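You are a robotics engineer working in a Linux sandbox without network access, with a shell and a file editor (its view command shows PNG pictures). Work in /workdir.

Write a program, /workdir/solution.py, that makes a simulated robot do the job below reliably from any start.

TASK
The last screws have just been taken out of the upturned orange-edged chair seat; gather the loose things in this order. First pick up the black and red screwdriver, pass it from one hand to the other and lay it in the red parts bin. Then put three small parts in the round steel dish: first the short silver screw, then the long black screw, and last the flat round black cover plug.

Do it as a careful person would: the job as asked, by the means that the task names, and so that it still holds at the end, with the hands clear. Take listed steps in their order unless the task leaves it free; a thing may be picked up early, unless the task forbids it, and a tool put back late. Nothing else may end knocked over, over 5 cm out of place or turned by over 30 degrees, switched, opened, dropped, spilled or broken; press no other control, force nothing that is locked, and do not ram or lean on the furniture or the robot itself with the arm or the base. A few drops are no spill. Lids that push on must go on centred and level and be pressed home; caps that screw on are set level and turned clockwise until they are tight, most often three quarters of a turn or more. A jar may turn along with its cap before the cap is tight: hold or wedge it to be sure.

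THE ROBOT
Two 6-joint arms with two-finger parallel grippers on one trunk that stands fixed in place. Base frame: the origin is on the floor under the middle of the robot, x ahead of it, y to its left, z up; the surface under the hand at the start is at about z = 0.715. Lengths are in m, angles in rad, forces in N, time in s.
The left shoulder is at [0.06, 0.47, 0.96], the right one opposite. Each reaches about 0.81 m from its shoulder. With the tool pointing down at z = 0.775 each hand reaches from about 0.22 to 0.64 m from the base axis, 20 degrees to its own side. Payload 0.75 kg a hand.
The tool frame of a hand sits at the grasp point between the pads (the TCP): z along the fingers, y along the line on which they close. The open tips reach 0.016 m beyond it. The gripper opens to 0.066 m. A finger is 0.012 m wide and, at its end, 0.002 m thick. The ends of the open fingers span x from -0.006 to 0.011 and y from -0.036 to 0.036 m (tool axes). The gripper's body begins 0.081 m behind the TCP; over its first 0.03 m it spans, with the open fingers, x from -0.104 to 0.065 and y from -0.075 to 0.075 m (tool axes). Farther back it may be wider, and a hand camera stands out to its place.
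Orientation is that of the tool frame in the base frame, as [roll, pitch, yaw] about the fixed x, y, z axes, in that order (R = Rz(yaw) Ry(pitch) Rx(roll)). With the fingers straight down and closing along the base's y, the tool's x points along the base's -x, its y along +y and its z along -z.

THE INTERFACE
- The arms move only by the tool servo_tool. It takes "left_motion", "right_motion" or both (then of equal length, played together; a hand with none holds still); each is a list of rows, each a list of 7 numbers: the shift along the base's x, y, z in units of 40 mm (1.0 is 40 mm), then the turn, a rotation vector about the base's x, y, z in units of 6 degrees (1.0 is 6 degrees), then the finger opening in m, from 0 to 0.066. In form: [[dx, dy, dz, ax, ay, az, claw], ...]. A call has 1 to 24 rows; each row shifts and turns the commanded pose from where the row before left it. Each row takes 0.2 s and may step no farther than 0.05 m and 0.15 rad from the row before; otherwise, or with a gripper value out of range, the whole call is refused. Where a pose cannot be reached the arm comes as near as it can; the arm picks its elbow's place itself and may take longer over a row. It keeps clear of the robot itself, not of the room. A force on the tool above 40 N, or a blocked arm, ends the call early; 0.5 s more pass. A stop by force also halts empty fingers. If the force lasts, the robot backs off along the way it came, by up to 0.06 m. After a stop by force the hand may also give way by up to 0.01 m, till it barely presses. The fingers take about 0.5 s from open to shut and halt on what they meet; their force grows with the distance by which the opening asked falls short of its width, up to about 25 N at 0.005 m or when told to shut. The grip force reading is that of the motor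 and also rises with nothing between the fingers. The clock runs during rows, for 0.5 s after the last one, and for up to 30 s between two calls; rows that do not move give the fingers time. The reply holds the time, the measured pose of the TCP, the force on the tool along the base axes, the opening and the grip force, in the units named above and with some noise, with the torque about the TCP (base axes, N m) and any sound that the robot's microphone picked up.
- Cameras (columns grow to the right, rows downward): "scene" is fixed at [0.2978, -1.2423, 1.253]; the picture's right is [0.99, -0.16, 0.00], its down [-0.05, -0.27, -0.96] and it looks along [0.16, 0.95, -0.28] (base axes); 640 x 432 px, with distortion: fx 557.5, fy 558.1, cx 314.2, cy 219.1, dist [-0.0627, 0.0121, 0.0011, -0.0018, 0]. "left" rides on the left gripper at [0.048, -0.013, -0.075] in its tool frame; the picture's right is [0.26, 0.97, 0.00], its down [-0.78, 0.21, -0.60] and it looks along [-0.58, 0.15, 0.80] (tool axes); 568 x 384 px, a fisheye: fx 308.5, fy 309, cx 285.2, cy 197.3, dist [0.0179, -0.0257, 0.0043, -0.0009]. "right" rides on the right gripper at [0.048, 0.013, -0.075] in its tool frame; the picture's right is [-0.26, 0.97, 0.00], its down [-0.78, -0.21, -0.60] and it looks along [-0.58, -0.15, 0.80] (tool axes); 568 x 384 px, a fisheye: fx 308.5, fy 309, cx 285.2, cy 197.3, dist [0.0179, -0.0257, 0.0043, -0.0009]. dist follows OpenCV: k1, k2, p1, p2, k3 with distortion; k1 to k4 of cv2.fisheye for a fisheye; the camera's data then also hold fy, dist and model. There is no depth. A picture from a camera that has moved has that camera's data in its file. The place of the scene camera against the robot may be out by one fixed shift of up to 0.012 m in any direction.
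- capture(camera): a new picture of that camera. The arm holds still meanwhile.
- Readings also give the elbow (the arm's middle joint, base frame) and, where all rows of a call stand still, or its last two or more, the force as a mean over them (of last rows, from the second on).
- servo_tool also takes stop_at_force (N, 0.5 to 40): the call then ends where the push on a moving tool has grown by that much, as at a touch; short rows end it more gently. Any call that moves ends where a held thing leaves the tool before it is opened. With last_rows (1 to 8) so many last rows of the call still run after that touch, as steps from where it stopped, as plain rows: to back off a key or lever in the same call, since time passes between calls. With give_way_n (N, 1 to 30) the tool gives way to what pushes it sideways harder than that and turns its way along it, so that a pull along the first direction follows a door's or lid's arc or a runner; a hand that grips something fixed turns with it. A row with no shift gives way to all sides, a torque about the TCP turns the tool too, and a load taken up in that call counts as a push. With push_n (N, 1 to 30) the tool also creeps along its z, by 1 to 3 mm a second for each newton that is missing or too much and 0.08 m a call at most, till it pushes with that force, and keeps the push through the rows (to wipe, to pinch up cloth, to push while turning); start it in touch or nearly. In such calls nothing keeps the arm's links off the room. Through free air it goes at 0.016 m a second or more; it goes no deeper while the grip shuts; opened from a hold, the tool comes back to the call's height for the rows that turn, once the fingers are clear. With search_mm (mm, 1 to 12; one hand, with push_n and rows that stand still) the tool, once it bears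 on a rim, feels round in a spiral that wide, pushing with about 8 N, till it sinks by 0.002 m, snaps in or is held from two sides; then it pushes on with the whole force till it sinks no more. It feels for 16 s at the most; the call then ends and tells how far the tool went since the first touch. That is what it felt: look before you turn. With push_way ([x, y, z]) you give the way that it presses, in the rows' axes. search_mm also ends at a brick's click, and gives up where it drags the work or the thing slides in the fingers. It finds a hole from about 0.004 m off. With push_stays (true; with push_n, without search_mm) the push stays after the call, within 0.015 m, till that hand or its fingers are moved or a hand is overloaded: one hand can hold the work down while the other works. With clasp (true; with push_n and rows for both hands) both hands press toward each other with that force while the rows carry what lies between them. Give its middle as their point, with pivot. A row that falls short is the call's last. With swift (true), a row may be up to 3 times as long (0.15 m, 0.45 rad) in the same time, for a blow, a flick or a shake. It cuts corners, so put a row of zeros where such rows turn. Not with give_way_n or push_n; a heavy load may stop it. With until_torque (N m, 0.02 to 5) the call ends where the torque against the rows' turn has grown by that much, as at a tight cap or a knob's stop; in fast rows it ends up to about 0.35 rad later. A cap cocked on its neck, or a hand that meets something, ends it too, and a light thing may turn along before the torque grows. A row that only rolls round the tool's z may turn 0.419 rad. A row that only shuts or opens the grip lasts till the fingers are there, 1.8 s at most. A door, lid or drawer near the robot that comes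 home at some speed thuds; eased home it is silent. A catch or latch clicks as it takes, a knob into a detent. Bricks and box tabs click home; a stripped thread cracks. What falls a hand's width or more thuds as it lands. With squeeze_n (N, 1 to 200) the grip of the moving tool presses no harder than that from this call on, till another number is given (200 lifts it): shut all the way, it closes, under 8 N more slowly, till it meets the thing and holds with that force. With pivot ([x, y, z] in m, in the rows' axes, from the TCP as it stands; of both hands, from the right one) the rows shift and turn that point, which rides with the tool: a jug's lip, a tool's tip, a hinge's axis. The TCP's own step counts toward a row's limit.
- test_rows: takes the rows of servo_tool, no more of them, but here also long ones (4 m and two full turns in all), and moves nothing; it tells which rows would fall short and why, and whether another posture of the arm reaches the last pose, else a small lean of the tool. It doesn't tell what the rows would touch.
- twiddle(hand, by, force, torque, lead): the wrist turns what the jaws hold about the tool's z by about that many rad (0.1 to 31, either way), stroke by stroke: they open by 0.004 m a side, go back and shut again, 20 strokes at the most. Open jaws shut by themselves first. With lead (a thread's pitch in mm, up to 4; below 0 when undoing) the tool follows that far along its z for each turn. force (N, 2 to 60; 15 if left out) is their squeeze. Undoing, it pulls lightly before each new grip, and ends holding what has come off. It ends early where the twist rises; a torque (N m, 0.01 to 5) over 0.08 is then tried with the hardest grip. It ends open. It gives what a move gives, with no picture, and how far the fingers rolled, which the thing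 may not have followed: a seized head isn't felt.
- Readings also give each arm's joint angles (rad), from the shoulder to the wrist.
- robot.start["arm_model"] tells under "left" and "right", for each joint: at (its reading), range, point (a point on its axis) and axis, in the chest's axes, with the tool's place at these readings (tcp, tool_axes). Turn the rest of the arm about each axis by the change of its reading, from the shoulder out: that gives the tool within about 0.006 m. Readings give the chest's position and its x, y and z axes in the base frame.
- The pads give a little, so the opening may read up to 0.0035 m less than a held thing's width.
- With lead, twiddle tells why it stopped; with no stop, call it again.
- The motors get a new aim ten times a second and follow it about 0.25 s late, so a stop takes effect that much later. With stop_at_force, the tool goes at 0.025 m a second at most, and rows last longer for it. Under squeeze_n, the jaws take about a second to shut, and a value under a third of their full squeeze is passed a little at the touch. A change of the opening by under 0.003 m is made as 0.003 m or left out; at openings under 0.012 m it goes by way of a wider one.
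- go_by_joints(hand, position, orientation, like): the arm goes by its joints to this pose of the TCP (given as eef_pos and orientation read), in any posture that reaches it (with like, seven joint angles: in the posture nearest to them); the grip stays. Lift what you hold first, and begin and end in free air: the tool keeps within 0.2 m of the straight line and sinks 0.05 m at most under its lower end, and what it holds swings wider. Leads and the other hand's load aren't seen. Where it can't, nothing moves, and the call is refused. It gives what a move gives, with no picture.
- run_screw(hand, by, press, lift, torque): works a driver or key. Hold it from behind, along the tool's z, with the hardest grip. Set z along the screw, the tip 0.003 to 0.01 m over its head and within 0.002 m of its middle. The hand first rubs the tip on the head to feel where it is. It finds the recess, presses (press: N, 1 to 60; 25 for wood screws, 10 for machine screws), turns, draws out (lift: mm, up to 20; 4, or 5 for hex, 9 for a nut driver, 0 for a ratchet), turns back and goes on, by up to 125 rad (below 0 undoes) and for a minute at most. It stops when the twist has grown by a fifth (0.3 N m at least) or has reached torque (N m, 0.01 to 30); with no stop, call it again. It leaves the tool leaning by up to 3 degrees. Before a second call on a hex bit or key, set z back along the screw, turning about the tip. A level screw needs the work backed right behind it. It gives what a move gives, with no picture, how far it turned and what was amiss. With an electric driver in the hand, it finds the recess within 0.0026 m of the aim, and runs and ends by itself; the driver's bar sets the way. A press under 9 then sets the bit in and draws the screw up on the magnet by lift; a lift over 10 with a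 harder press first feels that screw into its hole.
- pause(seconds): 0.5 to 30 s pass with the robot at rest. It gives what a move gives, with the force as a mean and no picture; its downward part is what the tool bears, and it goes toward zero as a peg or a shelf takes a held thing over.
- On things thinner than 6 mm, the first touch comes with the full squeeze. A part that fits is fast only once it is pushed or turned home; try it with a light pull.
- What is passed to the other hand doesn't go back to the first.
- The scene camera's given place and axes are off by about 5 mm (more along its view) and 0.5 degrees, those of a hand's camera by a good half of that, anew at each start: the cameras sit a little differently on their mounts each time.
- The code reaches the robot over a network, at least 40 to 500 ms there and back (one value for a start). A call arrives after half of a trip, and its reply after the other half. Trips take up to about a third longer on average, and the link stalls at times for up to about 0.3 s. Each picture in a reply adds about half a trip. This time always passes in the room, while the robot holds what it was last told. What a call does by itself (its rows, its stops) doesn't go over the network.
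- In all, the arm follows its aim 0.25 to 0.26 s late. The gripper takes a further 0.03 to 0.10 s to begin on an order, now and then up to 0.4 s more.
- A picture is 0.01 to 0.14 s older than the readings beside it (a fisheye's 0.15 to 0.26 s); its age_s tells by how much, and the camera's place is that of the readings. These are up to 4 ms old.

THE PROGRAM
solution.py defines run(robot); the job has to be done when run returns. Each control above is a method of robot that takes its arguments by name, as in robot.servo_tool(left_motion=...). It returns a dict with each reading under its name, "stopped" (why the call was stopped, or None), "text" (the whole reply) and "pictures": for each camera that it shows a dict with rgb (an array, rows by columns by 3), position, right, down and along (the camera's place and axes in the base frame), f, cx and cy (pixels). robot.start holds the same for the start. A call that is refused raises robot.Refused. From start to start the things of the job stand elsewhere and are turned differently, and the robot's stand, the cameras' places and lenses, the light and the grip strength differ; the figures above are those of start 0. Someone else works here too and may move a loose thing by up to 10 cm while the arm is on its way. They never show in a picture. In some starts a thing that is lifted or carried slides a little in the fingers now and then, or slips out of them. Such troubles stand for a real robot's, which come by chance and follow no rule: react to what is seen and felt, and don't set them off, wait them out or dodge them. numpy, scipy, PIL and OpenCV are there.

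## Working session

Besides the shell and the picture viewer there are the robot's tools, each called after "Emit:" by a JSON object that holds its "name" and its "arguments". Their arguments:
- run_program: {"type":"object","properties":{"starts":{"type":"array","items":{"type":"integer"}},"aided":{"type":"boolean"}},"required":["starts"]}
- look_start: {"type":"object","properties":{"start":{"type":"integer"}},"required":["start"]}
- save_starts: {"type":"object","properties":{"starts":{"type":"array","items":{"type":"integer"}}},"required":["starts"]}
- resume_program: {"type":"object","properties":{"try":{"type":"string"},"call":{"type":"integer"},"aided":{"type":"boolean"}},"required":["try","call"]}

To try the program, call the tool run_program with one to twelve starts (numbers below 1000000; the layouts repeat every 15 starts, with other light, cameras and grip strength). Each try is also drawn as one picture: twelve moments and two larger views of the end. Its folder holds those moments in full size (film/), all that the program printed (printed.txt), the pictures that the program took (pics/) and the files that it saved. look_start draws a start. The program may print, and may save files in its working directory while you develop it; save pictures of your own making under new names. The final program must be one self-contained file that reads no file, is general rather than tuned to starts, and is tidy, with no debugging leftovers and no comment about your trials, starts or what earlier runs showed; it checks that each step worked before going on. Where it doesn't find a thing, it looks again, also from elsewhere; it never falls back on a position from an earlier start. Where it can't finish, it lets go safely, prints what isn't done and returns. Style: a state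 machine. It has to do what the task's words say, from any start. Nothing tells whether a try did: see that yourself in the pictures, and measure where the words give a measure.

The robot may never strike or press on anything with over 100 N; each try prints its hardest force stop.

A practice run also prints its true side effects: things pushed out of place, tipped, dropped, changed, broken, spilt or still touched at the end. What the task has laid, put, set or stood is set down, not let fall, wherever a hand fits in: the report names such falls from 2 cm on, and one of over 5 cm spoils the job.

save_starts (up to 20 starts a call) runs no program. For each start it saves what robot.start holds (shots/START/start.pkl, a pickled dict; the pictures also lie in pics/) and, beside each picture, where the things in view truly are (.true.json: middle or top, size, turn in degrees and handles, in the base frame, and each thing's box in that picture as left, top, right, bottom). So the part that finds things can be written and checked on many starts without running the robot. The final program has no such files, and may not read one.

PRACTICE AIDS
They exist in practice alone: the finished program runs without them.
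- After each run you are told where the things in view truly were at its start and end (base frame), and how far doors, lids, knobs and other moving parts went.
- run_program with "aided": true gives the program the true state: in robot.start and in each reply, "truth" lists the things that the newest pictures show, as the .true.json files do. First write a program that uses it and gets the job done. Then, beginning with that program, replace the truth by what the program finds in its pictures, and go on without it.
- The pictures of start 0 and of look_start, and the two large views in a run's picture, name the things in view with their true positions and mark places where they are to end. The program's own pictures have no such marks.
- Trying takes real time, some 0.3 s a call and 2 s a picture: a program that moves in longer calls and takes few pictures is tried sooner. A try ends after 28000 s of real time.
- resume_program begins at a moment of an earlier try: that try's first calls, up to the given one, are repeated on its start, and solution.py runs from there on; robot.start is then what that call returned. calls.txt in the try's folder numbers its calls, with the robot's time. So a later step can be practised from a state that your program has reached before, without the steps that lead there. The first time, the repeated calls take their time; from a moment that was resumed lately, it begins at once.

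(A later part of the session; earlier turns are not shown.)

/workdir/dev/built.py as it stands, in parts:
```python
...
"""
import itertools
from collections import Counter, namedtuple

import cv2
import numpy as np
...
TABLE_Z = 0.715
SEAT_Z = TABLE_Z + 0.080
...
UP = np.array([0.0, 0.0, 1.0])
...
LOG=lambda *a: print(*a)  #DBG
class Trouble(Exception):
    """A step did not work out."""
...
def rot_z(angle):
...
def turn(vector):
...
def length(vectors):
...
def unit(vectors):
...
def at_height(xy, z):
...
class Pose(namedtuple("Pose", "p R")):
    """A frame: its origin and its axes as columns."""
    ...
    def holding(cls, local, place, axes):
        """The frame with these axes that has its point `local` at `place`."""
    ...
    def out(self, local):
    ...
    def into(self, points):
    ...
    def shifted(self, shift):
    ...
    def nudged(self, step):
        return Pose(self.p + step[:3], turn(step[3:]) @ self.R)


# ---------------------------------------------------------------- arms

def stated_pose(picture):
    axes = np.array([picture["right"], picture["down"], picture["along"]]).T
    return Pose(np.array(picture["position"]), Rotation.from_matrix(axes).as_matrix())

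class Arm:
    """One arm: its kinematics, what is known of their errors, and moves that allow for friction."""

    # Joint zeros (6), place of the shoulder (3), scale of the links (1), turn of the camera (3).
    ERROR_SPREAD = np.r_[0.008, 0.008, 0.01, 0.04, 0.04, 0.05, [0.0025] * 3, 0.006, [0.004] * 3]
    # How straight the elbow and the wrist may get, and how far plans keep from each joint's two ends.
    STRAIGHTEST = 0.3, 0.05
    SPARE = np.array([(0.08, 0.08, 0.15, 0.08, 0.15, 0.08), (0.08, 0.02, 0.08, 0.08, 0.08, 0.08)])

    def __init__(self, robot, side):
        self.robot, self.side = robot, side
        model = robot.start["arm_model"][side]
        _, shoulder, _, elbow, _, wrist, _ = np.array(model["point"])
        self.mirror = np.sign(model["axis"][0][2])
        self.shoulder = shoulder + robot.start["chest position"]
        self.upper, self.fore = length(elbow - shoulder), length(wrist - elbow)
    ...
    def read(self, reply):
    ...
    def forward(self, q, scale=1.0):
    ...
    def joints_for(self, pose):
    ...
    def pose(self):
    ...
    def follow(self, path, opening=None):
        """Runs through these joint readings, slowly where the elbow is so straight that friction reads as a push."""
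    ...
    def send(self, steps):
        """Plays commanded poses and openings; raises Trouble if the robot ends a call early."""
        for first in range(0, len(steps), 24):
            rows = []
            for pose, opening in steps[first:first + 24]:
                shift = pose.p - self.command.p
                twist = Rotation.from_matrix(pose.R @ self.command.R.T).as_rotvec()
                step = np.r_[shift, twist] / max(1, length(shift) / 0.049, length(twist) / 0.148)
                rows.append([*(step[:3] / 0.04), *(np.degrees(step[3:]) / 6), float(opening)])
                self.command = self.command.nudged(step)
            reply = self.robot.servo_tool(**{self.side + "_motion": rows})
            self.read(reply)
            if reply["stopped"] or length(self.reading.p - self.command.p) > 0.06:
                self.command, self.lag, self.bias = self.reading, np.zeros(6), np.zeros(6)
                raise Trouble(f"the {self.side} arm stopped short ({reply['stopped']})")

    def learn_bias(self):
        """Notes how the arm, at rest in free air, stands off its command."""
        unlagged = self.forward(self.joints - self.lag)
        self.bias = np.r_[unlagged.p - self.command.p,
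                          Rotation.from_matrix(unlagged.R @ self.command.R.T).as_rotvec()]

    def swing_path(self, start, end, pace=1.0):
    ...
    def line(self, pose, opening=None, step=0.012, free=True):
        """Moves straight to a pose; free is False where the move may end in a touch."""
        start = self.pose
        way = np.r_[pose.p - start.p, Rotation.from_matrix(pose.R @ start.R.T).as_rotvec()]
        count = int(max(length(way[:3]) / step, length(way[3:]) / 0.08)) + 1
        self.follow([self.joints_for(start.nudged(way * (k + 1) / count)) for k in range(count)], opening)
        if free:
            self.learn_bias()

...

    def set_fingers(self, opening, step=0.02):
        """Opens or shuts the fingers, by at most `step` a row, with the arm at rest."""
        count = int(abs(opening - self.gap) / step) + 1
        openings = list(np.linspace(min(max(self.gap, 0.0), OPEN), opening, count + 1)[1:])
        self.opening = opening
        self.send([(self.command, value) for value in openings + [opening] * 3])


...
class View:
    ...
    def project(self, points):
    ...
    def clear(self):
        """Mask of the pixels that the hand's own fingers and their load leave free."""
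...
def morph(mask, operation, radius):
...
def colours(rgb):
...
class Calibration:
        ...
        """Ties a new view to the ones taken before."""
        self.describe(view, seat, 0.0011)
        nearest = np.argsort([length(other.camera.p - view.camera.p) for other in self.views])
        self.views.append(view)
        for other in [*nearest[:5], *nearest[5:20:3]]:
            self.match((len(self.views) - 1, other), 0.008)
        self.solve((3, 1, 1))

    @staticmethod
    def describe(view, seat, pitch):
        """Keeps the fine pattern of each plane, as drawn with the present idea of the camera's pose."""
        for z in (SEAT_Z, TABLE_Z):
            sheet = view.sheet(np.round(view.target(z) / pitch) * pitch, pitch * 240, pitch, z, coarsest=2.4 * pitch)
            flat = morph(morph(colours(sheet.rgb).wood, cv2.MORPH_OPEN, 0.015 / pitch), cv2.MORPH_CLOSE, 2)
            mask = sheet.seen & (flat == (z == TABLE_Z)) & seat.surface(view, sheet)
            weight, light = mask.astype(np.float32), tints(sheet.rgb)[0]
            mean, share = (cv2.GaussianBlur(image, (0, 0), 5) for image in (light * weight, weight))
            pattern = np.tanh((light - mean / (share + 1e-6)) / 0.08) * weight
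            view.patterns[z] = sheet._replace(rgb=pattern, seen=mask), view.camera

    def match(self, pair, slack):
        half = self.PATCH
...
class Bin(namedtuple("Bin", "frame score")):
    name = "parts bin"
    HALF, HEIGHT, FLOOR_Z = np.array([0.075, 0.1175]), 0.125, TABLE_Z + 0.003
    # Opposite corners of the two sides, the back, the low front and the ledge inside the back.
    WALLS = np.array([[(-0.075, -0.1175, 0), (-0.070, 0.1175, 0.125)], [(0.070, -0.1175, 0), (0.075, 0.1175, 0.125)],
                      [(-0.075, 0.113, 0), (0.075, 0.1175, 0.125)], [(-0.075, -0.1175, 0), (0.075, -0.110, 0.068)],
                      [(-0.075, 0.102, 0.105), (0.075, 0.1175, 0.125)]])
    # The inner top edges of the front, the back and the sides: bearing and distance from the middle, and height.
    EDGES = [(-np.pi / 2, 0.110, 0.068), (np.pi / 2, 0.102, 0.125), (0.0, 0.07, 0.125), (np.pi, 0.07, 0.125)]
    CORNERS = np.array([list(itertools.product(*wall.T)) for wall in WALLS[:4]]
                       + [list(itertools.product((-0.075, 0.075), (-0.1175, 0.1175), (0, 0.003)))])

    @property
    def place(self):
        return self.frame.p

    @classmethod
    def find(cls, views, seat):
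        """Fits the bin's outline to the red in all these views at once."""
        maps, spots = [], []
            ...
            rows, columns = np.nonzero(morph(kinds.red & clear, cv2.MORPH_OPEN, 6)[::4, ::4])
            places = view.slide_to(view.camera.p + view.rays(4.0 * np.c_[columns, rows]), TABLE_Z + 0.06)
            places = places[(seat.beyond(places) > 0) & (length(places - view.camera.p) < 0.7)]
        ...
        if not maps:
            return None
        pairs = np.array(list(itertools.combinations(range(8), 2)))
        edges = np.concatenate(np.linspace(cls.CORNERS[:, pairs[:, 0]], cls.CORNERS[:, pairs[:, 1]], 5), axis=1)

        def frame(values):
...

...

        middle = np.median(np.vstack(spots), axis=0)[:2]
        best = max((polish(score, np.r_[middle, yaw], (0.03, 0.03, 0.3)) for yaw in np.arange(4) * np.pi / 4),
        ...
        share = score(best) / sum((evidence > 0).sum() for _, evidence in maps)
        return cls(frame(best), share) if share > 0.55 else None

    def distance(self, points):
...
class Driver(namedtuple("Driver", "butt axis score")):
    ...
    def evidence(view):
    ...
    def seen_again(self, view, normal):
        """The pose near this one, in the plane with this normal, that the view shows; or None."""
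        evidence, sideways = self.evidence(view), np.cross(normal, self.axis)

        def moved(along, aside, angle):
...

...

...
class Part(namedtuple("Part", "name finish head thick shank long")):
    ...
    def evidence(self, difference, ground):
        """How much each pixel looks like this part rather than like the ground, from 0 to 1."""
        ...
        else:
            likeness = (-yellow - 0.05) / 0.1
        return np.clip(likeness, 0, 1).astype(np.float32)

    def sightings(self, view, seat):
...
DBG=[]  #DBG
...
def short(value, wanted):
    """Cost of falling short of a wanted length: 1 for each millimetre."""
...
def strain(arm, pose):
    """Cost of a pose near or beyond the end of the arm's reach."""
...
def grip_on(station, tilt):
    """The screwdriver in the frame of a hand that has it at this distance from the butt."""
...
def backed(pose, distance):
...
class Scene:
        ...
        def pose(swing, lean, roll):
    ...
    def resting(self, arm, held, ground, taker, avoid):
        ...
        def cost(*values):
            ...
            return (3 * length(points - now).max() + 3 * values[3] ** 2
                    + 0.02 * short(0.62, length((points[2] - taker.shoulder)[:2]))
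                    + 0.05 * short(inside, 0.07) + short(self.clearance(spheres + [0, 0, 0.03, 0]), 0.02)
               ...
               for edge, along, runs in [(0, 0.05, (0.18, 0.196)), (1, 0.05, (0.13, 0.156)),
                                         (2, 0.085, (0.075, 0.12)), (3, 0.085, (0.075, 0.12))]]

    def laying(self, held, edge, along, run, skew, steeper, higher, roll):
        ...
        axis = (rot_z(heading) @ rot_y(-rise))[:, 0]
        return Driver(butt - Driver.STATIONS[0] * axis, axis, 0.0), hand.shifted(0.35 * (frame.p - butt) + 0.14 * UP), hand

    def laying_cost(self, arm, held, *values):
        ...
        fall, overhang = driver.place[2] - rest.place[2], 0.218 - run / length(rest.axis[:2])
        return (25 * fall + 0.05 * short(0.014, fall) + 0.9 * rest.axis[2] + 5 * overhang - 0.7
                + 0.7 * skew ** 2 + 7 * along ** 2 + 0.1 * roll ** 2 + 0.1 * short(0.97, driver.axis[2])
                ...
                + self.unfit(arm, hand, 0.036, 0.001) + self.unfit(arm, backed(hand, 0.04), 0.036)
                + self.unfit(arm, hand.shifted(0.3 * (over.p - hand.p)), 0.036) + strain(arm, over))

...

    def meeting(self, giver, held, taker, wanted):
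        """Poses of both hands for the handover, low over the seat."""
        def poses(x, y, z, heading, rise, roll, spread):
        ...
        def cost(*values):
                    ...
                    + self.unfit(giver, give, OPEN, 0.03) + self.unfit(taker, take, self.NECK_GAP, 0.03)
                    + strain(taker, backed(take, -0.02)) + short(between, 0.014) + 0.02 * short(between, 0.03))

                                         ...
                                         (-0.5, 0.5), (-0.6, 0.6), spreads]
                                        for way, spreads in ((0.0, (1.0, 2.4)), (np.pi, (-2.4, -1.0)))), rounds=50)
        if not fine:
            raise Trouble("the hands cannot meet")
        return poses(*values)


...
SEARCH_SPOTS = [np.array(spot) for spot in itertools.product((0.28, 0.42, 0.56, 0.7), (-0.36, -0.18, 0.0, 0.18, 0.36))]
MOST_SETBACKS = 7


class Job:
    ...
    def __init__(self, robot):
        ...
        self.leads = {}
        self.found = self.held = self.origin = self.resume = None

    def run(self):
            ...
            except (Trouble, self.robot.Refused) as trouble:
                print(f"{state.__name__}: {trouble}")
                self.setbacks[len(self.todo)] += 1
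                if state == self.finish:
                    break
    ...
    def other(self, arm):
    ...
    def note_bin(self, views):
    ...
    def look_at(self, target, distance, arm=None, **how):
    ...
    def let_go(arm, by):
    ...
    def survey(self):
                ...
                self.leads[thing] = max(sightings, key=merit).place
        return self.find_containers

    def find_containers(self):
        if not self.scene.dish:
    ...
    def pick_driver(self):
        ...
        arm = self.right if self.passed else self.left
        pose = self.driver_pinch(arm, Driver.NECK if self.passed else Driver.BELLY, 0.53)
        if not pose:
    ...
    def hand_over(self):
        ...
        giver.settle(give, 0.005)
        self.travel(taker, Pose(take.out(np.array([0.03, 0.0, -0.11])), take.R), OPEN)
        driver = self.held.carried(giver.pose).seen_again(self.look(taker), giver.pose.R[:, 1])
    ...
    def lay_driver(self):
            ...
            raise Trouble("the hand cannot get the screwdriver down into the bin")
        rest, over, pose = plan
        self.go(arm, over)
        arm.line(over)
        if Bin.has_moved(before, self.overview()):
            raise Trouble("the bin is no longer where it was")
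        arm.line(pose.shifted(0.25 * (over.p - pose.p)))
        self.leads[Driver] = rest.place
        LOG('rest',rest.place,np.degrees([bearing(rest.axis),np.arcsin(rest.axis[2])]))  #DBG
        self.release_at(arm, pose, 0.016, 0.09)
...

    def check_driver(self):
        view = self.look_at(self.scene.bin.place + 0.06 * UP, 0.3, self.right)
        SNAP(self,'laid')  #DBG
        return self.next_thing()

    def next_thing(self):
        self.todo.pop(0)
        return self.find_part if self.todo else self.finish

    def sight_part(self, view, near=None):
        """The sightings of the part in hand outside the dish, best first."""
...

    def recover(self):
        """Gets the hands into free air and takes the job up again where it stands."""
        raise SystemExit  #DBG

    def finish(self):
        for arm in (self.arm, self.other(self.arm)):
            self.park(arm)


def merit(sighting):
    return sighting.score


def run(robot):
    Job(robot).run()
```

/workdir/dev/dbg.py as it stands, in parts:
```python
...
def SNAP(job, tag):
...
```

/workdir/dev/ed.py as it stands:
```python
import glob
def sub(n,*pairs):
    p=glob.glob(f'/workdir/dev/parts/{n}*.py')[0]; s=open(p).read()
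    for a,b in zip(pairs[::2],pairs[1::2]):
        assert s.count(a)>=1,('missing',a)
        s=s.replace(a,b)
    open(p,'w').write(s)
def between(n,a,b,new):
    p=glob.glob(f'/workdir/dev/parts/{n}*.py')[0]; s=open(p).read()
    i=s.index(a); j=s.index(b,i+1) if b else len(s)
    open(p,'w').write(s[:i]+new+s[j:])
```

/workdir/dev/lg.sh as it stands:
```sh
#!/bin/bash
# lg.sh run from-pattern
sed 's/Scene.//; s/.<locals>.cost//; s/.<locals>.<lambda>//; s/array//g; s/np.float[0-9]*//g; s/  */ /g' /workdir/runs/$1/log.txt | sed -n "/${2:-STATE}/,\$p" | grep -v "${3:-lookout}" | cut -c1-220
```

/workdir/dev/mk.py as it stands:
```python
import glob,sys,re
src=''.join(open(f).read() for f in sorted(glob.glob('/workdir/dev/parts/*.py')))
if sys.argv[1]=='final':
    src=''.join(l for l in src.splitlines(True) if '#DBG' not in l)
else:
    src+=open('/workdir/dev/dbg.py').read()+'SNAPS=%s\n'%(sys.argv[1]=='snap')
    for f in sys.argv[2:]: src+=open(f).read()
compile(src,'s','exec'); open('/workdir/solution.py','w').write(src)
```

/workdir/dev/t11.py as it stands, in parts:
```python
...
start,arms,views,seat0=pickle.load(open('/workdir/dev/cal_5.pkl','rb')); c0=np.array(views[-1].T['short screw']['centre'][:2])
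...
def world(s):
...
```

View /workdir/dev/m.png

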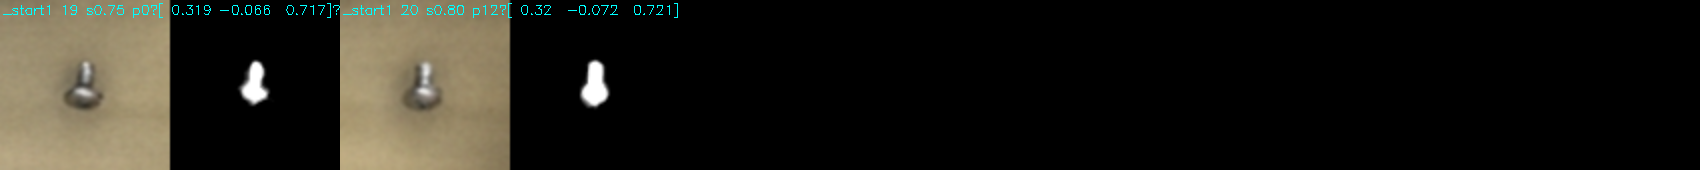

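```bash
cd /workdir/dev && python - <<'EOF'
from ed import *
sub('00','''        return Pose(self.p + step[:3], turn(step[3:]) @ self.R)
''','''        return Pose(self.p + step[:3], turn(step[3:]) @ self.R)

    def step_to(self, other):
        return np.r_[other.p - self.p, Rotation.from_matrix(other.R @ self.R.T).as_rotvec()]

    def toward(self, other, share):
        return self.nudged(share * self.step_to(other))
''','import itertools\nfrom collections import Counter, namedtuple\n','import itertools\nfrom collections import Counter, namedtuple\nfrom contextlib import suppress\n')
sub('10','(0.08, 0.08, 0.15, 0.08, 0.15, 0.08)','(0.08, 0.08, 0.25, 0.08, 0.15, 0.08)','STRAIGHTEST = 0.3, 0.05','STRAIGHTEST = 0.45, 0.05',
'''                shift = pose.p - self.command.p
                twist = Rotation.from_matrix(pose.R @ self.command.R.T).as_rotvec()
                step = np.r_[shift, twist] / max(1, length(shift) / 0.049, length(twist) / 0.148)
''','''                step = self.command.step_to(pose)
                step /= max(1, length(step[:3]) / 0.049, length(step[3:]) / 0.148)
''','''        unlagged = self.forward(self.joints - self.lag)
        self.bias = np.r_[unlagged.p - self.command.p,
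                          Rotation.from_matrix(unlagged.R @ self.command.R.T).as_rotvec()]
''','''        self.bias = self.command.step_to(self.forward(self.joints - self.lag))
''','''        way = np.r_[pose.p - start.p, Rotation.from_matrix(pose.R @ start.R.T).as_rotvec()]
''','''        way = start.step_to(pose)
''','''    def set_fingers(''','''    def withdraw(self):
        """Raises the arm and then bends it, in turn, so that the friction of the two joints does not add up."""
        shoulder, elbow = np.eye(6)[1:3]
        raised = self.joints - 0.22 * shoulder
        bent = raised + 0.03 * shoulder + max(0.85 - raised[2], 0.0) * elbow
        self.follow(self.swing_path(self.joints, raised, 0.5) + self.swing_path(raised, bent, 0.5))

    def set_fingers(''')
sub('50','''        return Driver(butt - Driver.STATIONS[0] * axis, axis, 0.0), hand.shifted(0.35 * (frame.p - butt) + 0.14 * UP), hand
''','''        over = Pose.holding(hand.into(butt), butt + 0.35 * (frame.p - butt) + 0.14 * UP,
                            turn(0.15 * np.cross(hand.R[:, 2], UP)) @ hand.R)
        return Driver(butt - Driver.STATIONS[0] * axis, axis, 0.0), over, hand
''','hand.shifted(0.3 * (over.p - hand.p))','hand.toward(over, 0.3)','(2, 0.085, (0.075, 0.12)), (3, 0.085, (0.075, 0.12))','(2, 0.085, (0.08, 0.12)), (3, 0.085, (0.08, 0.12))',
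'5 * overhang - 0.7','5 * overhang + 0.05 * short(run, 0.11) - 0.7')
sub('60','pose.shifted(0.25 * (over.p - pose.p))','pose.toward(over, 0.25)')
sub('40','''        else:
            likeness = (-yellow - 0.05) / 0.1
''','''        elif self.finish == "silver":
            likeness = np.maximum((-yellow - 0.05) / 0.1, (-light - 0.18) / 0.2)
        else:
            likeness = (-yellow - 0.05) / 0.1
''')
between('40','        pairs = np.array(list(itertools.comb','        middle = np.median','''
        def placed(values, share=0.0):
            return cls(Pose(at_height(values, TABLE_Z), rot_z(values[2])), share)

        def score(values):
            return sum(evidence[placed(values).cover(view, cls.OUTLINES)].sum() for view, evidence in maps)

''')
sub('40','return cls(frame(best), share) if share > 0.55 else None\n','''return placed(best, share) if share > 0.55 else None

    def cover(self, view, solids):
        """Mask, at half the picture's size, of these convex solids in the bin's frame."""
        mask = np.zeros(view.rgb[::2, ::2, 0].shape, np.uint8)
        for pixels in view.project(self.frame.out(solids)):
            cv2.fillConvexPoly(mask, cv2.convexHull((pixels * 8).astype(np.int32)), 1, shift=4)
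        return mask > 0

    def holds_handle(self, view):
        """Whether a black thing of some size shows against the red inside."""
        inside = self.cover(view, self.OUTLINES) & self.cover(view, at_height(self.OUTLINES[-1:], self.HEIGHT))
        black = morph(inside & (colours(view.rgb).dark & (view.clear() > 0))[::2, ::2], cv2.MORPH_OPEN, 1)
        LOG('handle area',1e6*black.sum() * (2 * length(self.place - view.camera.p) / view.focal[0]) ** 2)  #DBG
        return black.sum() * (2 * length(self.place - view.camera.p) / view.focal[0]) ** 2 > 400e-6
''','''    CORNERS = np.array([list(itertools.product(*wall.T)) for wall in WALLS[:4]]
                       + [list(itertools.product((-0.075, 0.075), (-0.1175, 0.1175), (0, 0.003)))])
''','''    FLOOR = np.array([(-0.075, -0.1175, 0), (0.075, 0.1175, 0.003)])
    OUTLINES = np.array([list(itertools.product(*np.linspace(*box, 5).T)) for box in [*WALLS[:4], FLOOR]])
''','HALF, HEIGHT, FLOOR_Z = np.array([0.075, 0.1175]), 0.125,','HEIGHT, FLOOR_Z = 0.125,')
between('60','    def check_driver','    def next_thing','''    def check_driver(self):
        for slant in (0.0, 0.35, -0.35):
            view = self.look_at(self.scene.bin.place + 0.06 * UP, 0.3, self.right, slant=slant)
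            SNAP(self,'laid')  #DBG
            if self.note_bin([view]) and self.scene.bin.holds_handle(view):
                return self.next_thing()
        self.scene.laid, self.if_empty = None, self.find_driver
        raise Trouble("the screwdriver is not in the bin")

''')
between('60','    def recover','    def finish','''    def recover(self):
        """Gets the hands into free air and takes the job up again where it stands."""
        reply = self.robot.pause(seconds=0.5)
        for arm in (self.other(self.arm), self.arm):
            arm.read(reply)
            if arm.opening == 0 and (arm.gap < 0.001 or not len(arm.load)):
                self.let_go(arm, 0.02)
            if arm.pose.p[2] < SEAT_Z + 0.14 or arm.joints[2] < 0.75:
                if not len(arm.load):
                    with suppress(Trouble):
                        arm.line(backed(arm.pose, 0.05))
                arm.withdraw()
        return self.if_holding if len(self.arm.load) else self.if_empty

''')
sub('60','self.found = self.held = self.origin = self.resume = None\n','self.found = self.held = None\n        self.if_holding, self.if_empty = None, self.survey\n','self.resume','self.if_holding',
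'''        return self.find_containers

    def find_c''','''        self.if_empty = self.find_containers
        return self.find_containers

    def find_c''','''        self.leads[Driver] = rest.place
''','','''        rest, over, pose = plan
''','''        rest, over, pose = plan
        self.leads[Driver], self.if_empty = rest.place, self.check_driver
''','''        self.todo.pop(0)
''','''        self.todo.pop(0)
        self.if_empty = self.find_part
''','''                print(f"{state.__name__}: {trouble}")
''','''                print(f"{state.__name__}: {trouble}")
                LOG('TROUBLE',trouble)  #DBG
''','MOST_SETBACKS = 7\n','MOST_SETBACKS = 7\nMOST_SETBACKS = 2  #DBG\n')
EOF
export OMP_NUM_THREADS=1; python t11.py 1 8 9 > o1.txt & sleep 2; python t11.py 0 6 14 > o2.txt; wait; cat o1.txt o2.txt; python mk.py snap
```

```text
1 bin dist 0.74 rel yaw 94
    pinch 0.34 [0.42  0.535] 504
   st 0.045 dist 0.659
    neck_grip 1.91 [ 0.247  2.044  0.031  0.11  -0.024  0.38   0.    -0.121] 8176
    meeting 3.45 [ 0.468  0.09   0.873  3.113 -0.002 -0.024 -2.4  ] 4998
    the hands cannot meet
    t 42
8 bin dist 0.72 rel yaw 3
    pinch 0.47 [0.476 0.615] 448
   st 0.045 dist 0.672
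    neck_grip 0.31 [ 0.059  2.096 -0.063  0.117  0.148  0.02   0.     0.503] 6832
    meeting 9.26 [ 0.492  0.054  0.872  2.937  0.005 -0.06  -2.4  ] 4998
    the hands cannot meet
    t 42
9 bin dist 0.55 rel yaw -118
    pinch 69.16 [0.2  0.72] 728
    pinch 23.62 [0.131 0.72 ] 728
    pinch 1.2 [0.722 0.72 ] 728
   st 0.12 dist 0.738
    neck_grip -0.34 [ 0.169  0.049 -0.014  0.196  0.015  0.02   0.    -0.061] 8176
    meeting 0.82 [ 0.478  0.097  0.865  3.257 -0.031 -0.045 -2.255] 4998
    t 44
0 bin dist 0.66 rel yaw -84
    pinch 0.43 [0.481 0.592] 504
   st 0.045 dist 0.667
    neck_grip 0.3 [0.012 3.031 0.019 0.115 0.024 0.021 0.    0.141] 6272
    meeting 7.71 [ 0.478  0.051  0.873  3.005 -0.006 -0.037 -2.4  ] 4998
    the hands cannot meet
    t 40
6 bin dist 0.67 rel yaw -13
    pinch 73.89 [0.188 0.72 ] 728
    pinch 33.77 [0.077 0.72 ] 728
    pinch 0.51 [0.411 0.643] 420
   st 0.12 dist 0.752
    neck_grip 0.08 [ 2.474  0.066 -0.024  0.18  -0.208  0.021  0.002 -0.089] 8176
    meeting 1.09 [ 0.522  0.067  0.876  2.903 -0.051 -0.084 -2.231] 4998
    t 44
14 bin dist 0.55 rel yaw 139
    pinch 4.49 [0.457 0.72 ] 728
    pinch 0.71 [0.594 0.716] 560
   st 0.065 dist 0.703
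    neck_grip -0.24 [ 3.059  0.03  -0.002  0.196 -0.153  0.033  0.     0.075] 8176
    meeting 9.9 [ 0.463  0.09   0.876  2.251  0.005 -0.029 -2.4  ] 4998
    the hands cannot meet
    t 45
```

```bash
cd /workdir/dev && python - <<'EOF'
from ed import *
sub('50','((0.0, (1.0, 2.4)), (np.pi, (-2.4, -1.0)))), rounds=50)','((0.0, (1.0, 3.0)), (np.pi, (-3.0, -1.0)))), rounds=60)','''            raise Trouble("the hands cannot meet")
''','''            raise Trouble("the hands cannot meet")
        LOG('meet','a.joints',giver.joints_for(poses(*values)[0]).round(2),taker.joints_for(poses(*values)[1]).round(2))  #DBG
''')
EOF
cat > t16.py <<'EOF'
from t11 import *
for s,lt,rt in ((0,0.59,0.01),(8,0.615,0.06),(1,0.535,0.25),(3,0.62,0.66),(14,0.72,3.06),(6,0.45,2.47)):
    T,L,R,sc,drv,sh=world(s); print(s,lt,rt)
    try: sc.meeting(L,S.grip_on(0.045,lt-0.06),R,S.grip_on(0.122,rt))
    except Exception as e: print(e)
EOF
export OMP_NUM_THREADS=1; python t16.py
```

```text
0 0.59 0.01
    meeting 1.41 [ 0.475  0.05   0.889  3.018 -0.003 -0.024 -2.783] 5978
    joints [ 0.54  0.8   1.5   2.19  0.78 -1.02] [ 0.69  0.88  1.36  2.02  0.84 -0.78]
8 0.615 0.06
    meeting 1.5 [ 0.494  0.045  0.892  2.961  0.025 -0.021 -2.847] 5488
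    joints [ 0.52  0.87  1.36  2.09  0.79 -0.88] [ 0.69  0.88  1.38  2.16  0.8  -0.84]
1 0.535 0.25
    meeting 1.22 [ 0.473  0.089  0.881  3.005  0.054 -0.029 -2.634] 5096
    joints [ 0.45  0.77  1.54  1.94  0.81 -0.85] [ 0.83  0.87  1.35  2.39  0.52 -0.98]
3 0.62 0.66
    meeting 1.44 [ 0.491  0.047  0.887  2.918  0.102 -0.049 -2.759] 5978
    joints [ 0.52  0.87  1.32  1.9   0.74 -0.7 ] [ 0.95  0.8   1.52 -2.7   0.61 -1.9 ]
14 0.72 3.06
    meeting 2.81 [ 0.481  0.035  0.9    2.759 -0.047 -0.004 -3.   ] 5978
    joints [ 0.55  0.93  1.3   2.13  0.92 -0.92] [0.78 0.79 1.6  2.68 0.8  1.83]
6 0.45 2.47
    meeting 1.07 [ 0.515  0.063  0.874  2.889 -0.064 -0.036 -2.194] 5292
    joints [ 0.46  0.93  1.07  1.36  0.8  -0.46] [ 0.97  0.89  1.29 -2.19  0.47  0.46]
```

```bash
cd /workdir/dev && python - <<'EOF'
from ed import *
sub('50','((0.0, (1.0, 3.0)), (np.pi, (-3.0, -1.0)))','((0.0, (1.0, 2.6)), (np.pi, (-2.6, -1.0)))','short(0.62, length((points[2]','short(0.6, length((points[2]',
'''                    + strain(taker, backed(take, -0.02)) + short(between''','''                    + strain(taker, backed(take, -0.02)) + strain(taker, self.watching(take))
                    + 0.01 * short(1.0, abs(taker.joints_for(take) - taker.joints_for(self.watching(take))).max())
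                    + strain(giver, backed(give, 0.07)) + short(between''','''    def meeting(''','''    @staticmethod
    def watching(pose):
        """A pose short of this one from which the camera sees what the fingers are to take."""
        return pose.shifted(pose.R @ [0.03, 0.0, -0.11])

    def meeting(''')
sub('60','Pose(take.out(np.array([0.03, 0.0, -0.11])), take.R)','scene.watching(take)','Driver.BELLY, 0.53)','Driver.BELLY, 0.5)')
sub('40','''        """The pose near this one, in the plane with this normal, that the view shows; or None."""
        evidence, sideways = self.evidence(view), np.cross(normal, self.axis)
''','''        """The pose near this one that the view shows, or None; along `normal` it is the least in doubt."""
        across = unit(np.cross(self.axis, view.camera.p - self.butt))
        evidence, sideways = self.evidence(view), unit(across - 0.8 * (across @ normal) * normal)
''')
EOF
python mk.py snap
```

```text
(no output)
```

Emit:
{"name": "run_program", "arguments": {"starts": [9,1], "aided": true}}

```text
start 9: the program ran to its end; ended at 630 s after 263 calls; force stops 0; side effects: cover plug was dropped, not set down; cover plug was let fall 7 cm into its place; picture: runs/015_start9/film.png
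truly, at the start (base frame, m): cross-head screwdriver middle [0.616, 0.071, 0.808], turned -172.0 degrees; parts bin middle [0.603, -0.369, 0.777], turned 163.0 degrees; short screw middle [0.45, 0.003, 0.802], turned -90.0 degrees; parts dish middle [0.4, -0.338, 0.727], turned -59.0 degrees; long screw middle [0.469, -0.117, 0.8], turned -90.0 degrees; cover plug middle [0.284, -0.248, 0.719], turned 73.0 degrees; front left wheel pair middle [0.4, 0.918, 0.964], turned to 0.0 degrees (shut 0.0, open 360.0); castor middle [0.423, 0.934, 0.965], turned -70.0 degrees; front right castor hole middle [0.637, 0.903, 0.981], turned to 0.0 degrees (shut 0.0, open 360.0)
truly, at the end (base frame, m): cross-head screwdriver middle [0.618, -0.353, 0.761], turned 70.0 degrees; parts bin middle [0.603, -0.369, 0.778], turned 163.0 degrees; short screw middle [0.386, -0.35, 0.724], turned -74.0 degrees; parts dish middle [0.392, -0.336, 0.727], turned -59.0 degrees; long screw middle [0.404, -0.337, 0.724], turned -78.0 degrees; cover plug middle [0.424, -0.323, 0.723], turned -155.0 degrees; washer middle [0.35, -0.447, 0.716], turned -90.0 degrees; back left armrest hole middle [0.572, 0.175, 0.787], slid to -0.0001 (shut 0.0, open 0.0); seat plate middle [0.645, -0.635, 0.746], turned -90.0 degrees
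truly, parts that move: front left wheel pair turns from 0 (shut) to 360 (open) degrees: 0 at the start, 0 to 0 on the way, 0 at the end; front right castor hole turns from 0 (shut) to 360 (open) degrees: 0 at the start, 0 to 0 on the way, 0 at the end; front left plate hole slides from 0 (shut) to 0 (open) mm: -0 at the start, -0.1 to -0 on the way, -0.1 at the end; front left armrest hole slides from 0 (shut) to 0 (open) mm: -0 at the start, -0 to -0 on the way, -0 at the end; front right plate hole slides from 0 (shut) to 0 (open) mm: -0 at the start, -0 to -0 on the way, -0 at the end; front right armrest hole slides from 0 (shut) to 0 (open) mm: -0 at the start, -0.1 to -0 on the way, -0.1 at the end; tilt tension knob turns from 0 (shut) to 720 (open) degrees: 0 at the start, 0 to 0 on the way, 0 at the end; back left armrest hole slides from 0 (shut) to 0 (open) mm: -0 at the start, -0.1 to -0 on the way, -0.1 at the end
lay_part: the right arm stopped short (stopped in row 12 (right hand): the held thing left the tool; the commanded pose is now the measured one)
find_part: the cover plug is not in sight
find_part: the cover plug is not in sight
Not put away: cover plug

start 1: the program ran to its end; ended at 1198 s after 449 calls; force stops 0; side effects: none; picture: runs/015_start1/film.png
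truly, at the start (base frame, m): cross-head screwdriver middle [0.616, 0.259, 0.808], turned -172.0 degrees; parts bin middle [0.767, -0.244, 0.777], turned 22.0 degrees; short screw middle [0.45, 0.191, 0.802], turned -90.0 degrees; parts dish middle [0.299, -0.155, 0.727], turned 31.0 degrees; long screw middle [0.469, 0.071, 0.8], turned -90.0 degrees; cover plug middle [0.25, 0.011, 0.719], turned 92.0 degrees; front left wheel pair middle [0.4, 1.018, 0.964], turned to 0.0 degrees (shut 0.0, open 360.0); castor middle [0.423, 1.034, 0.965], turned -70.0 degrees; washer middle [0.35, -0.259, 0.716], turned -90.0 degrees; front right castor hole middle [0.637, 1.003, 0.981], turned to 0.0 degrees (shut 0.0, open 360.0); castor middle [0.343, 1.125, 0.965], turned -120.0 degrees; front right wheel pair middle [0.316, 1.132, 0.964], turned to 0.0 degrees (shut 0.0, open 360.0)
truly, at the end (base frame, m): cross-head screwdriver middle [0.79, -0.193, 0.811], turned 15.0 degrees; parts bin middle [0.767, -0.244, 0.778], turned 22.0 degrees; short screw middle [0.328, -0.159, 0.724], turned -169.0 degrees; parts dish middle [0.295, -0.165, 0.727], turned 30.0 degrees; long screw middle [0.308, -0.159, 0.724], turned -101.0 degrees; cover plug middle [0.25, 0.011, 0.719], turned 92.0 degrees; back left armrest hole middle [0.572, 0.363, 0.787], slid to -0.0 (shut 0.0, open 0.0); washer middle [0.35, -0.259, 0.716], turned -90.0 degrees; seat plate middle [0.645, -0.535, 0.746], turned -90.0 degrees; tilt tension knob middle [0.697, -0.535, 0.764], turned to 0.0 degrees (shut 0.0, open 720.0); height lever middle [0.6, -0.716, 0.746], turned to -0.0 degrees (shut 0.0, open 6.0)
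truly, parts that move: front left wheel pair turns from 0 (shut) to 360 (open) degrees: 0 at the start, 0 to 0 on the way, 0 at the end; front right castor hole turns from 0 (shut) to 360 (open) degrees: 0 at the start, 0 to 0 on the way, 0 at the end; front right wheel pair turns from 0 (shut) to 360 (open) degrees: 0 at the start, 0 to 0 on the way, 0 at the end; tilt tension knob turns from 0 (shut) to 720 (open) degrees: 0 at the start, 0 to 0 on the way, 0 at the end; front right plate hole slides from 0 (shut) to 0 (open) mm: -0 at the start, -0 to -0 on the way, -0 at the end; front left armrest hole slides from 0 (shut) to 0 (open) mm: -0 at the start, -0 to -0 on the way, -0 at the end; front right armrest hole slides from 0 (shut) to 0 (open) mm: -0 at the start, -0 to -0 on the way, -0 at the end; front left plate hole slides from 0 (shut) to 0 (open) mm: -0 at the start, -0 to -0 on the way, -0 at the end
find_part: the short silver screw is not in sight
lay_part: the dish is not in sight
find_part: the cover plug is not in sight
find_part: the cover plug is not in sight
find_part: the cover plug is not in sight
Not put away: cover plug
```

```bash
cd /workdir/dev && ./lg.sh 015_start9 'STATE draw' 'lookout\|approach 0.0[13]\|sight \[\]\|STATE' | cut -c1-170; echo;  ./lg.sh 015_start1 'STATE lay_d' 'lookout\|approach\|sight \[\]\|STATE\|dish \[\]' | cut -c1-150
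```

```text
[27 67] cheapest pinch 0.79 [0.733 0.718] 588
[29 73] still there [0.3955 0.5847]
[32 79] approach 0.0 [ 0.4 -1.1 -1. ]
[33 82] gap left 0.0241
[33 82] cheapest resting 0.69 [0.563 0.126 3.695 0.061] 1848
[36 89] release err [-1.2207 1.6719 -0.7614]
[37 89] SNAP pre-release tcp [0.5117 0.0971 0.8158] gap 0.0241 true [([0.521, 0.101, 0.809], -145.0, 4, [0.787, 0.832])] believed (([0.5195, 0.1014, 0.8072]), -148, -3)
[41 100] cheapest pinch 0.79 [-1.991 -0.5 ] 672
[43 107] still there [0.5521 0.6358]
[46 113] approach 0.0 [ 4.1 -2.1 3.1]
[47 114] approach + [ 0.8 0. -0.8]
[48 118] gap left 0.0299
[49 120] cheapest neck_grip -0.34 [ 0.165 0.044 0.011 0.196 -0.006 0.02 0. 0.027] 8176
[49 120] cheapest meeting 0.7 [ 0.533 0.054 0.865 3.108 -0.013 -0.053 -2.232] 5978
[49 120] meet a.joints [0.49 0.88 1.21 1.6 0.53 2.62] [ 0.66 0.82 1.23 1.56 0.6 -0.33]
[55 172] seen_again [-0.6146 5.1198 31.0656] [0.7204 0.5617]
[58 179] approach 0.0 [ 1.2 -0.3 -1.6]
[59 179] SNAP pre-take tcp [0.6068 0.0553 0.8673] gap 0.0299 true [([0.541, 0.058, 0.865], 179.0, 61, [0.841, 0.888])] believed (([0.5394, 0.0548, 0.8649]), 178, -1)
[60 183] gap right 0.0234
[63 188] SNAP taken tcp [0.5375 0.0553 0.8669] gap 0.0234 true [([0.541, 0.059, 0.865], 178.0, 61, [0.84, 0.89])] believed (([0.5397, 0.058 , 0.8657]), 176, 1)
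[68 203] bin (([ 0.6002, -0.37 , 0.715 ]), (162.48960522044788), (0.9586163323329647))
[69 203] cheapest plan_laying -0.3 [ 0.004 -0.008 0.19 0.022 0.02 0. -0.032] 6076
[73 229] bin change 161
[74 232] rest [ 0.6151 -0.3566 0.7609] [73.7546 15.1405]
[75 235] release err [-0.2565 2.3702 0.892 ]
[76 235] SNAP pre-release tcp [ 0.6149 -0.3537 0.7676] gap 0.0234 true [([0.617, -0.354, 0.764], 71.0, 122, [0.708, 0.821])] believed (([ 0.6147, -0.3548, 0.7641]), 73, 1
[82 247] SNAP laid tcp [ 0.575 -0.3881 0.9933] gap 0.0659 true [([0.618, -0.353, 0.761], 70.0, 119, [0.708, 0.814])] believed (([ 0.5762, -0.3879, 0.9898]), -172, 13)
[82 247] bin (([ 0.6009, -0.3703, 0.715 ]), (162.73938140225246), (0.9351078476365305))
[82 247] handle area 819.2994715012915
[84 252] sight [(([ 0.488 , -0.0552, 0.809 ]), ([-0., -0., -1.]), (0.68)), (([0.4479, 0.0035, 0.809 ]), ([-0., -0., -1.]), (0.92))]
[86 255] sight [(([0.4481, 0.0035, 0.809 ]), ([-0., -0., -1.]), (0.93))]
[86 255] cheapest pinch 0.03 [-0.04 0.177] 336
[88 258] shift [ 0.4717 -0.1313 0. ] 1
[91 264] approach 0.0 [-0. -0.3 -1.8]
[92 264] SNAP pre-pinch tcp [0.4497 0.0043 0.815 ] gap 0.0382 true [([0.45, 0.003, 0.802], -90.0, 0, [0.795, 0.81])] believed (([0.451 , 0.0058, 0.812 ]), -132, -1)
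[93 268] gap right 0.0122
[95 270] SNAP lifted tcp [ 0.4466 -0. 0.8656] gap 0.0122 true [([0.447, -0.001, 0.854], -90.0, 1, [0.846, 0.862])] believed 
[97 274] dish [Dish(place=([ 0.3986, -0.3396, 0.717 ]), score=0.5304142236709595)]
[97 274] cheapest dish_pose 0.01 [ 0. -0.617 0.022 -0.11 ] 672
[99 278] dish []
[99 278] cheapest dish_pose 0.01 [ 0. -0.461 0.013 -0.11 ] 672
[103 286] release err [ 0.1174 -0.6659 0.5953]
[104 286] SNAP pre-release tcp [ 0.402 -0.3392 0.739 ] gap 0.0108 true [([0.401, -0.34, 0.729], -113.0, 4, [0.721, 0.737])] believed 
[110 297] sight [(([ 0.4583, -0.1178, 0.8019]), ([ 0.98, 0. , -0.2 ]), (0.94))]
[112 300] sight [(([ 0.4583, -0.1179, 0.8019]), ([ 0.98, 0. , -0.2 ]), (0.94))]
[112 300] cheapest pinch 0.03 [-0.706 -0.001] 252
[114 304] shift [0.4108 0.5326 0. ] 1
[117 311] approach 0.0 [-0.9 0.3 -0.8]
[118 311] SNAP pre-pinch tcp [ 0.4609 -0.1171 0.8119] gap 0.0378 true [([0.469, -0.117, 0.8], -90.0, 78, [0.79, 0.809])] believed 
[119 314] gap right 0.013
[121 316] SNAP lifted tcp [ 0.4611 -0.1182 0.8588] gap 0.013 true [([0.47, -0.118, 0.847], -89.0, 77, [0.838, 0.857])] believed 
[123 320] dish [Dish(place=([ 0.3982, -0.3408, 0.717 ]), score=0.5388039946556091)]
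[123 320] cheapest dish_pose 0.0 [ 0.001 -0.792 -0.01 0.001] 560
[125 323] dish []
[125 323] cheapest dish_pose 0.0 [ 0.001 -0.792 -0.01 0.001] 560
[129 332] release err [ 0.5333 1.3819 -0.1694]
[130 332] SNAP pre-release tcp [ 0.4005 -0.3396 0.7349] gap 0.013 true [([0.41, -0.336, 0.726], -70.0, 84, [0.718, 0.734])] believed 
[136 342] sight [(([ 0.2811, -0.248 , 0.7162]), ([0., 0., 1.]), (0.96))]
[138 346] sight [(([ 0.281 , -0.2477, 0.7162]), ([0., 0., 1.]), (0.93))]
[138 346] cheapest pinch 0.0 [-0.013 -0.02 ] 308
[140 349] shift [ 0.0991 -0.492 0. ] 1
[143 355] approach 0.0 [0.4 0.8 2. ]
[144 357] approach + [1.7 1.5 0.2]
[145 358] approach + [-0.3 -0.7 -0.5]
[146 358] SNAP pre-pinch tcp [ 0.2832 -0.2466 0.7322] gap 0.0382 true [([0.284, -0.248, 0.719], 73.0, 0, [0.715, 0.724])] believed 
[147 361] gap right 0.0205
[149 364] SNAP lifted tcp [ 0.2814 -0.2487 0.7821] gap 0.0205 true [([0.283, -0.249, 0.77], 72.0, 1, [0.765, 0.774])] believed 
[151 367] dish []
[153 369] dish []
[155 373] dish []
[157 377] dish [Dish(place=([ 0.394 , -0.3352, 0.717 ]), score=0.4516600966453552)]
[157 377] cheapest dish_pose 0.0 [ 0.002 -2.861 -0.02 0.009] 448
[158 382] !! stopped in row 12 (right hand): the held thing left the tool; the commanded pose is now the measured one ["right joints allow a turn about the tool's z of: [
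[158 382] TROUBLE the right arm stopped short (stopped in row 12 (right hand): the held thing left the tool; the commanded pose is now the measured one)
[201 483] sight [(([0.6949, 0.4561, 0.7228]), ([-0., -0., -1.]), (0.8))]
[203 488] sight [(([0.2254, 0.3353, 0.7228]), ([-0., -0., -1.]), (0.73))]
[209 498] sight [(([0.6948, 0.5399, 0.7228]), ([-0., -0., -1.]), (0.72))]
[209 498] TROUBLE the cover plug is not in sight
[252 605] sight [(([0.6954, 0.4604, 0.7228]), ([-0., -0., -1.]), (0.81))]
[256 614] sight [(([0.2256, 0.3367, 0.7228]), ([-0., -0., -1.]), (0.73))]
[262 625] TROUBLE the cover plug is not in sight
[263 630] END cpu 153 [([ 12.9, 1.1, 0.2, -39.5, 9.6, -0.1, -0.6, 0.2, -0.1, 3.4, 0.4, 0.5, -4. ]), ([ 6.2, 1.4, -4.7, -24.6, 29. , -16.8, 0.6, -0.2, -1.2, 3.3, -1.5, 2.5

[52 157] bin (([ 0.7661, -0.2484, 0.715 ]), (21.468513463389737), (0.9576565320005553))
[53 157] cheapest plan_laying 1.89 [ 2.008 0.035 0.11 -0.097 0.288 0.001 0.159] 7154
[57 189] bin change 5
[58 192] rest [ 0.7816 -0.2003 0.8054] [15.9281 44.5685]
[59 195] release err [-0.9948 -0.4015 1.4094]
[60 195] SNAP pre-release tcp [ 0.7583 -0.2074 0.8289] gap 0.022 true [([0.763, -0.202, 0.827], 15.0, 113, [0.713, 0.941])] believed (([ 0.7584, -0.20
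[66 209] SNAP laid tcp [ 0.6564 -0.3048 0.9464] gap 0.066 true [([0.79, -0.193, 0.811], 15.0, 122, [0.71, 0.911])] believed (([ 0.6602, -0.3042, 0.945
[66 209] bin (([ 0.7648, -0.2478, 0.715 ]), (20.30079047766618), (0.9268688024408849))
[66 209] handle area 1093.4275388502424
[69 217] sight [(([0.447 , 0.1854, 0.797 ]), ([0., 0., 1.]), (0.97))]
[71 220] sight [(([0.4467, 0.1873, 0.809 ]), ([-0., -0., -1.]), (0.94))]
[71 220] cheapest pinch 75.46 [0. 0.72] 728
[71 220] cheapest pinch 0.0 [-0.03 0.007] 196
[73 224] shift [-0.1113 -0.1737 0. ] 1
[78 232] SNAP pre-pinch tcp [0.4499 0.1846 0.8157] gap 0.0381 true [([0.45, 0.191, 0.802], -90.0, 0, [0.795, 0.81])] believed (([0.4523, 0.1827, 0.813
[79 235] gap left 0.0124
[81 237] SNAP lifted tcp [0.448 0.1876 0.8633] gap 0.0124 true [([0.448, 0.194, 0.85], -89.0, 2, [0.842, 0.858])] believed 
[81 237] cheapest relay_pose 0.01 [ 0.316 -0.014 -0.009 0.085] 1008
[85 247] release err [ 0.6212 -0.1642 0.8258]
[86 247] SNAP pre-release tcp [ 0.3181 -0.0173 0.7391] gap 0.0124 true [([0.323, -0.01, 0.725], -114.0, 5, [0.716, 0.733])] believed 
[92 264] sight [(([ 0.3187, -0.0148, 0.729 ]), ([-0., -0., -1.]), (0.84))]
[94 266] sight [(([ 0.3188, -0.0158, 0.729 ]), ([-0., -0., -1.]), (0.76))]
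[96 270] sight [(([ 0.3177, -0.0149, 0.729 ]), ([-0., -0., -1.]), (0.81))]
[98 272] sight [(([ 0.3238, -0.0176, 0.7212]), ([-0.73, 0.61, -0.29]), (0.74))]
[109 295] sight [(([ 0.3226, -0.0142, 0.7212]), ([-0.83, -0.48, -0.29]), (0.82))]
[112 304] sight [(([ 0.3241, -0.015 , 0.7212]), ([-0.94, -0.17, -0.29]), (0.74))]
[149 404] TROUBLE the short silver screw is not in sight
[153 415] sight [(([ 0.3175, -0.0156, 0.729 ]), ([-0., -0., -1.]), (0.89))]
[155 418] sight [(([ 0.3165, -0.0134, 0.7212]), ([ 0.9 , -0.33, -0.29]), (0.79))]
[157 422] sight [(([ 0.3176, -0.015 , 0.729 ]), ([-0., -0., -1.]), (0.84))]
[159 425] sight [(([ 0.3233, -0.018 , 0.7212]), ([-0.61, 0.73, -0.29]), (0.75))]
[165 436] sight [(([ 0.3235, -0.0187, 0.7212]), ([-0.83, 0.48, -0.29]), (0.83))]
[167 440] sight [(([ 0.3234, -0.0187, 0.7212]), ([-0.61, 0.73, -0.29]), (0.83))]
[167 440] cheapest pinch 0.07 [1.206 0.002] 336
[169 446] shift [-2.1883 0.0128 0. ] 1
[173 453] SNAP pre-pinch tcp [ 0.3184 -0.0161 0.732 ] gap 0.0381 true [([0.323, -0.01, 0.723], -114.0, 0, [0.715, 0.731])] believed 
[174 460] gap right 0.0105
[176 463] SNAP lifted tcp [ 0.3196 -0.0162 0.7822] gap 0.0105 true [([0.324, -0.011, 0.773], -114.0, 4, [0.765, 0.782])] believed 
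[178 467] dish [Dish(place=([ 0.2921, -0.1607, 0.717 ]), score=0.4537346363067627)]
[178 467] cheapest dish_pose 0.0 [ 0. 2.074 0.001 -0.002] 448
[180 471] cheapest dish_pose 0.0 [ 0. 2.074 0.001 -0.002] 448
[184 479] release err [-0.0424 -0.2477 -0.1614]
[185 479] SNAP pre-release tcp [ 0.2947 -0.1572 0.7355] gap 0.0105 true [([0.301, -0.152, 0.727], 170.0, 3, [0.719, 0.735])] believed 
[191 490] sight [(([0.4569, 0.0647, 0.8019]), ([ 0.98, 0. , -0.2 ]), (0.96))]
[193 494] sight [(([0.4567, 0.0645, 0.8019]), ([ 0.98, 0. , -0.2 ]), (0.93))]
[193 494] cheapest pinch 0.75 [-0.73 0.655] 308
[195 499] shift [-1.5138 0.6667 0. ] 1
[199 506] SNAP pre-pinch tcp [0.4487 0.0648 0.8146] gap 0.0381 true [([0.469, 0.071, 0.8], -90.0, 78, [0.79, 0.809])] believed 
[200 509] gap right 0.0121
[202 511] SNAP lifted tcp [0.4323 0.058 0.8578] gap 0.0121 true [([0.453, 0.065, 0.844], -96.0, 78, [0.834, 0.853])] believed 
[242 597] TROUBLE the dish is not in sight
[247 612] dish [Dish(place=([ 0.2923, -0.1612, 0.717 ]), score=0.49205535650253296)]
[247 612] cheapest dish_pose 0.02 [ 0.003 -1.138 0.598 0.015] 952
[250 621] cheapest dish_pose 0.02 [ 0. -2.787 0.596 0.015] 952
[254 630] release err [ 1.3406 -0.7239 -0.1191]
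[255 630] SNAP pre-release tcp [ 0.2932 -0.1682 0.7374] gap 0.0025 true [([0.31, -0.149, 0.726], -100.0, 90, [0.719, 0.733])] believed 
[262 646] sight [(([0.2446, 0.0072, 0.7162]), ([0., 0., 1.]), (0.98))]
[266 653] sight [(([0.2448, 0.0073, 0.7162]), ([0., 0., 1.]), (0.93))]
[308 772] sight [(([ 0.7503, -0.4651, 0.7162]), ([0., 0., 1.]), (0.7))]
[320 810] sight [(([ 0.7513, -0.4652, 0.7162]), ([0., 0., 1.]), (0.69))]
[320 810] TROUBLE the cover plug is not in sight
[326 826] sight [(([0.2445, 0.0071, 0.7162]), ([0., 0., 1.]), (0.98))]
[330 833] sight [(([0.2441, 0.0074, 0.7162]), ([0., 0., 1.]), (0.97))]
[372 954] sight [(([ 0.7498, -0.4647, 0.7162]), ([0., 0., 1.]), (0.69))]
[384 995] TROUBLE the cover plug is not in sight
[390 1010] sight [(([0.2444, 0.0071, 0.7162]), ([0., 0., 1.]), (0.98))]
[394 1019] sight [(([0.2437, 0.0071, 0.7162]), ([0., 0., 1.]), (0.9))]
[436 1150] sight [(([ 0.7499, -0.4651, 0.7162]), ([0., 0., 1.]), (0.71))]
[448 1191] sight [(([ 0.7509, -0.4659, 0.7162]), ([0., 0., 1.]), (0.66))]
[448 1191] TROUBLE the cover plug is not in sight
[449 1198] END cpu 280 [([ -3.6, 1.5, -1.1, 56.2, 15. , -108.3, 2.5, 3.3, 0.7, 4.5, 2.5, -0.3, -3.1]), ([-17.1, 1.2, 1.9, 13.1, 37.1, -35.1, -2.5, -3.
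```

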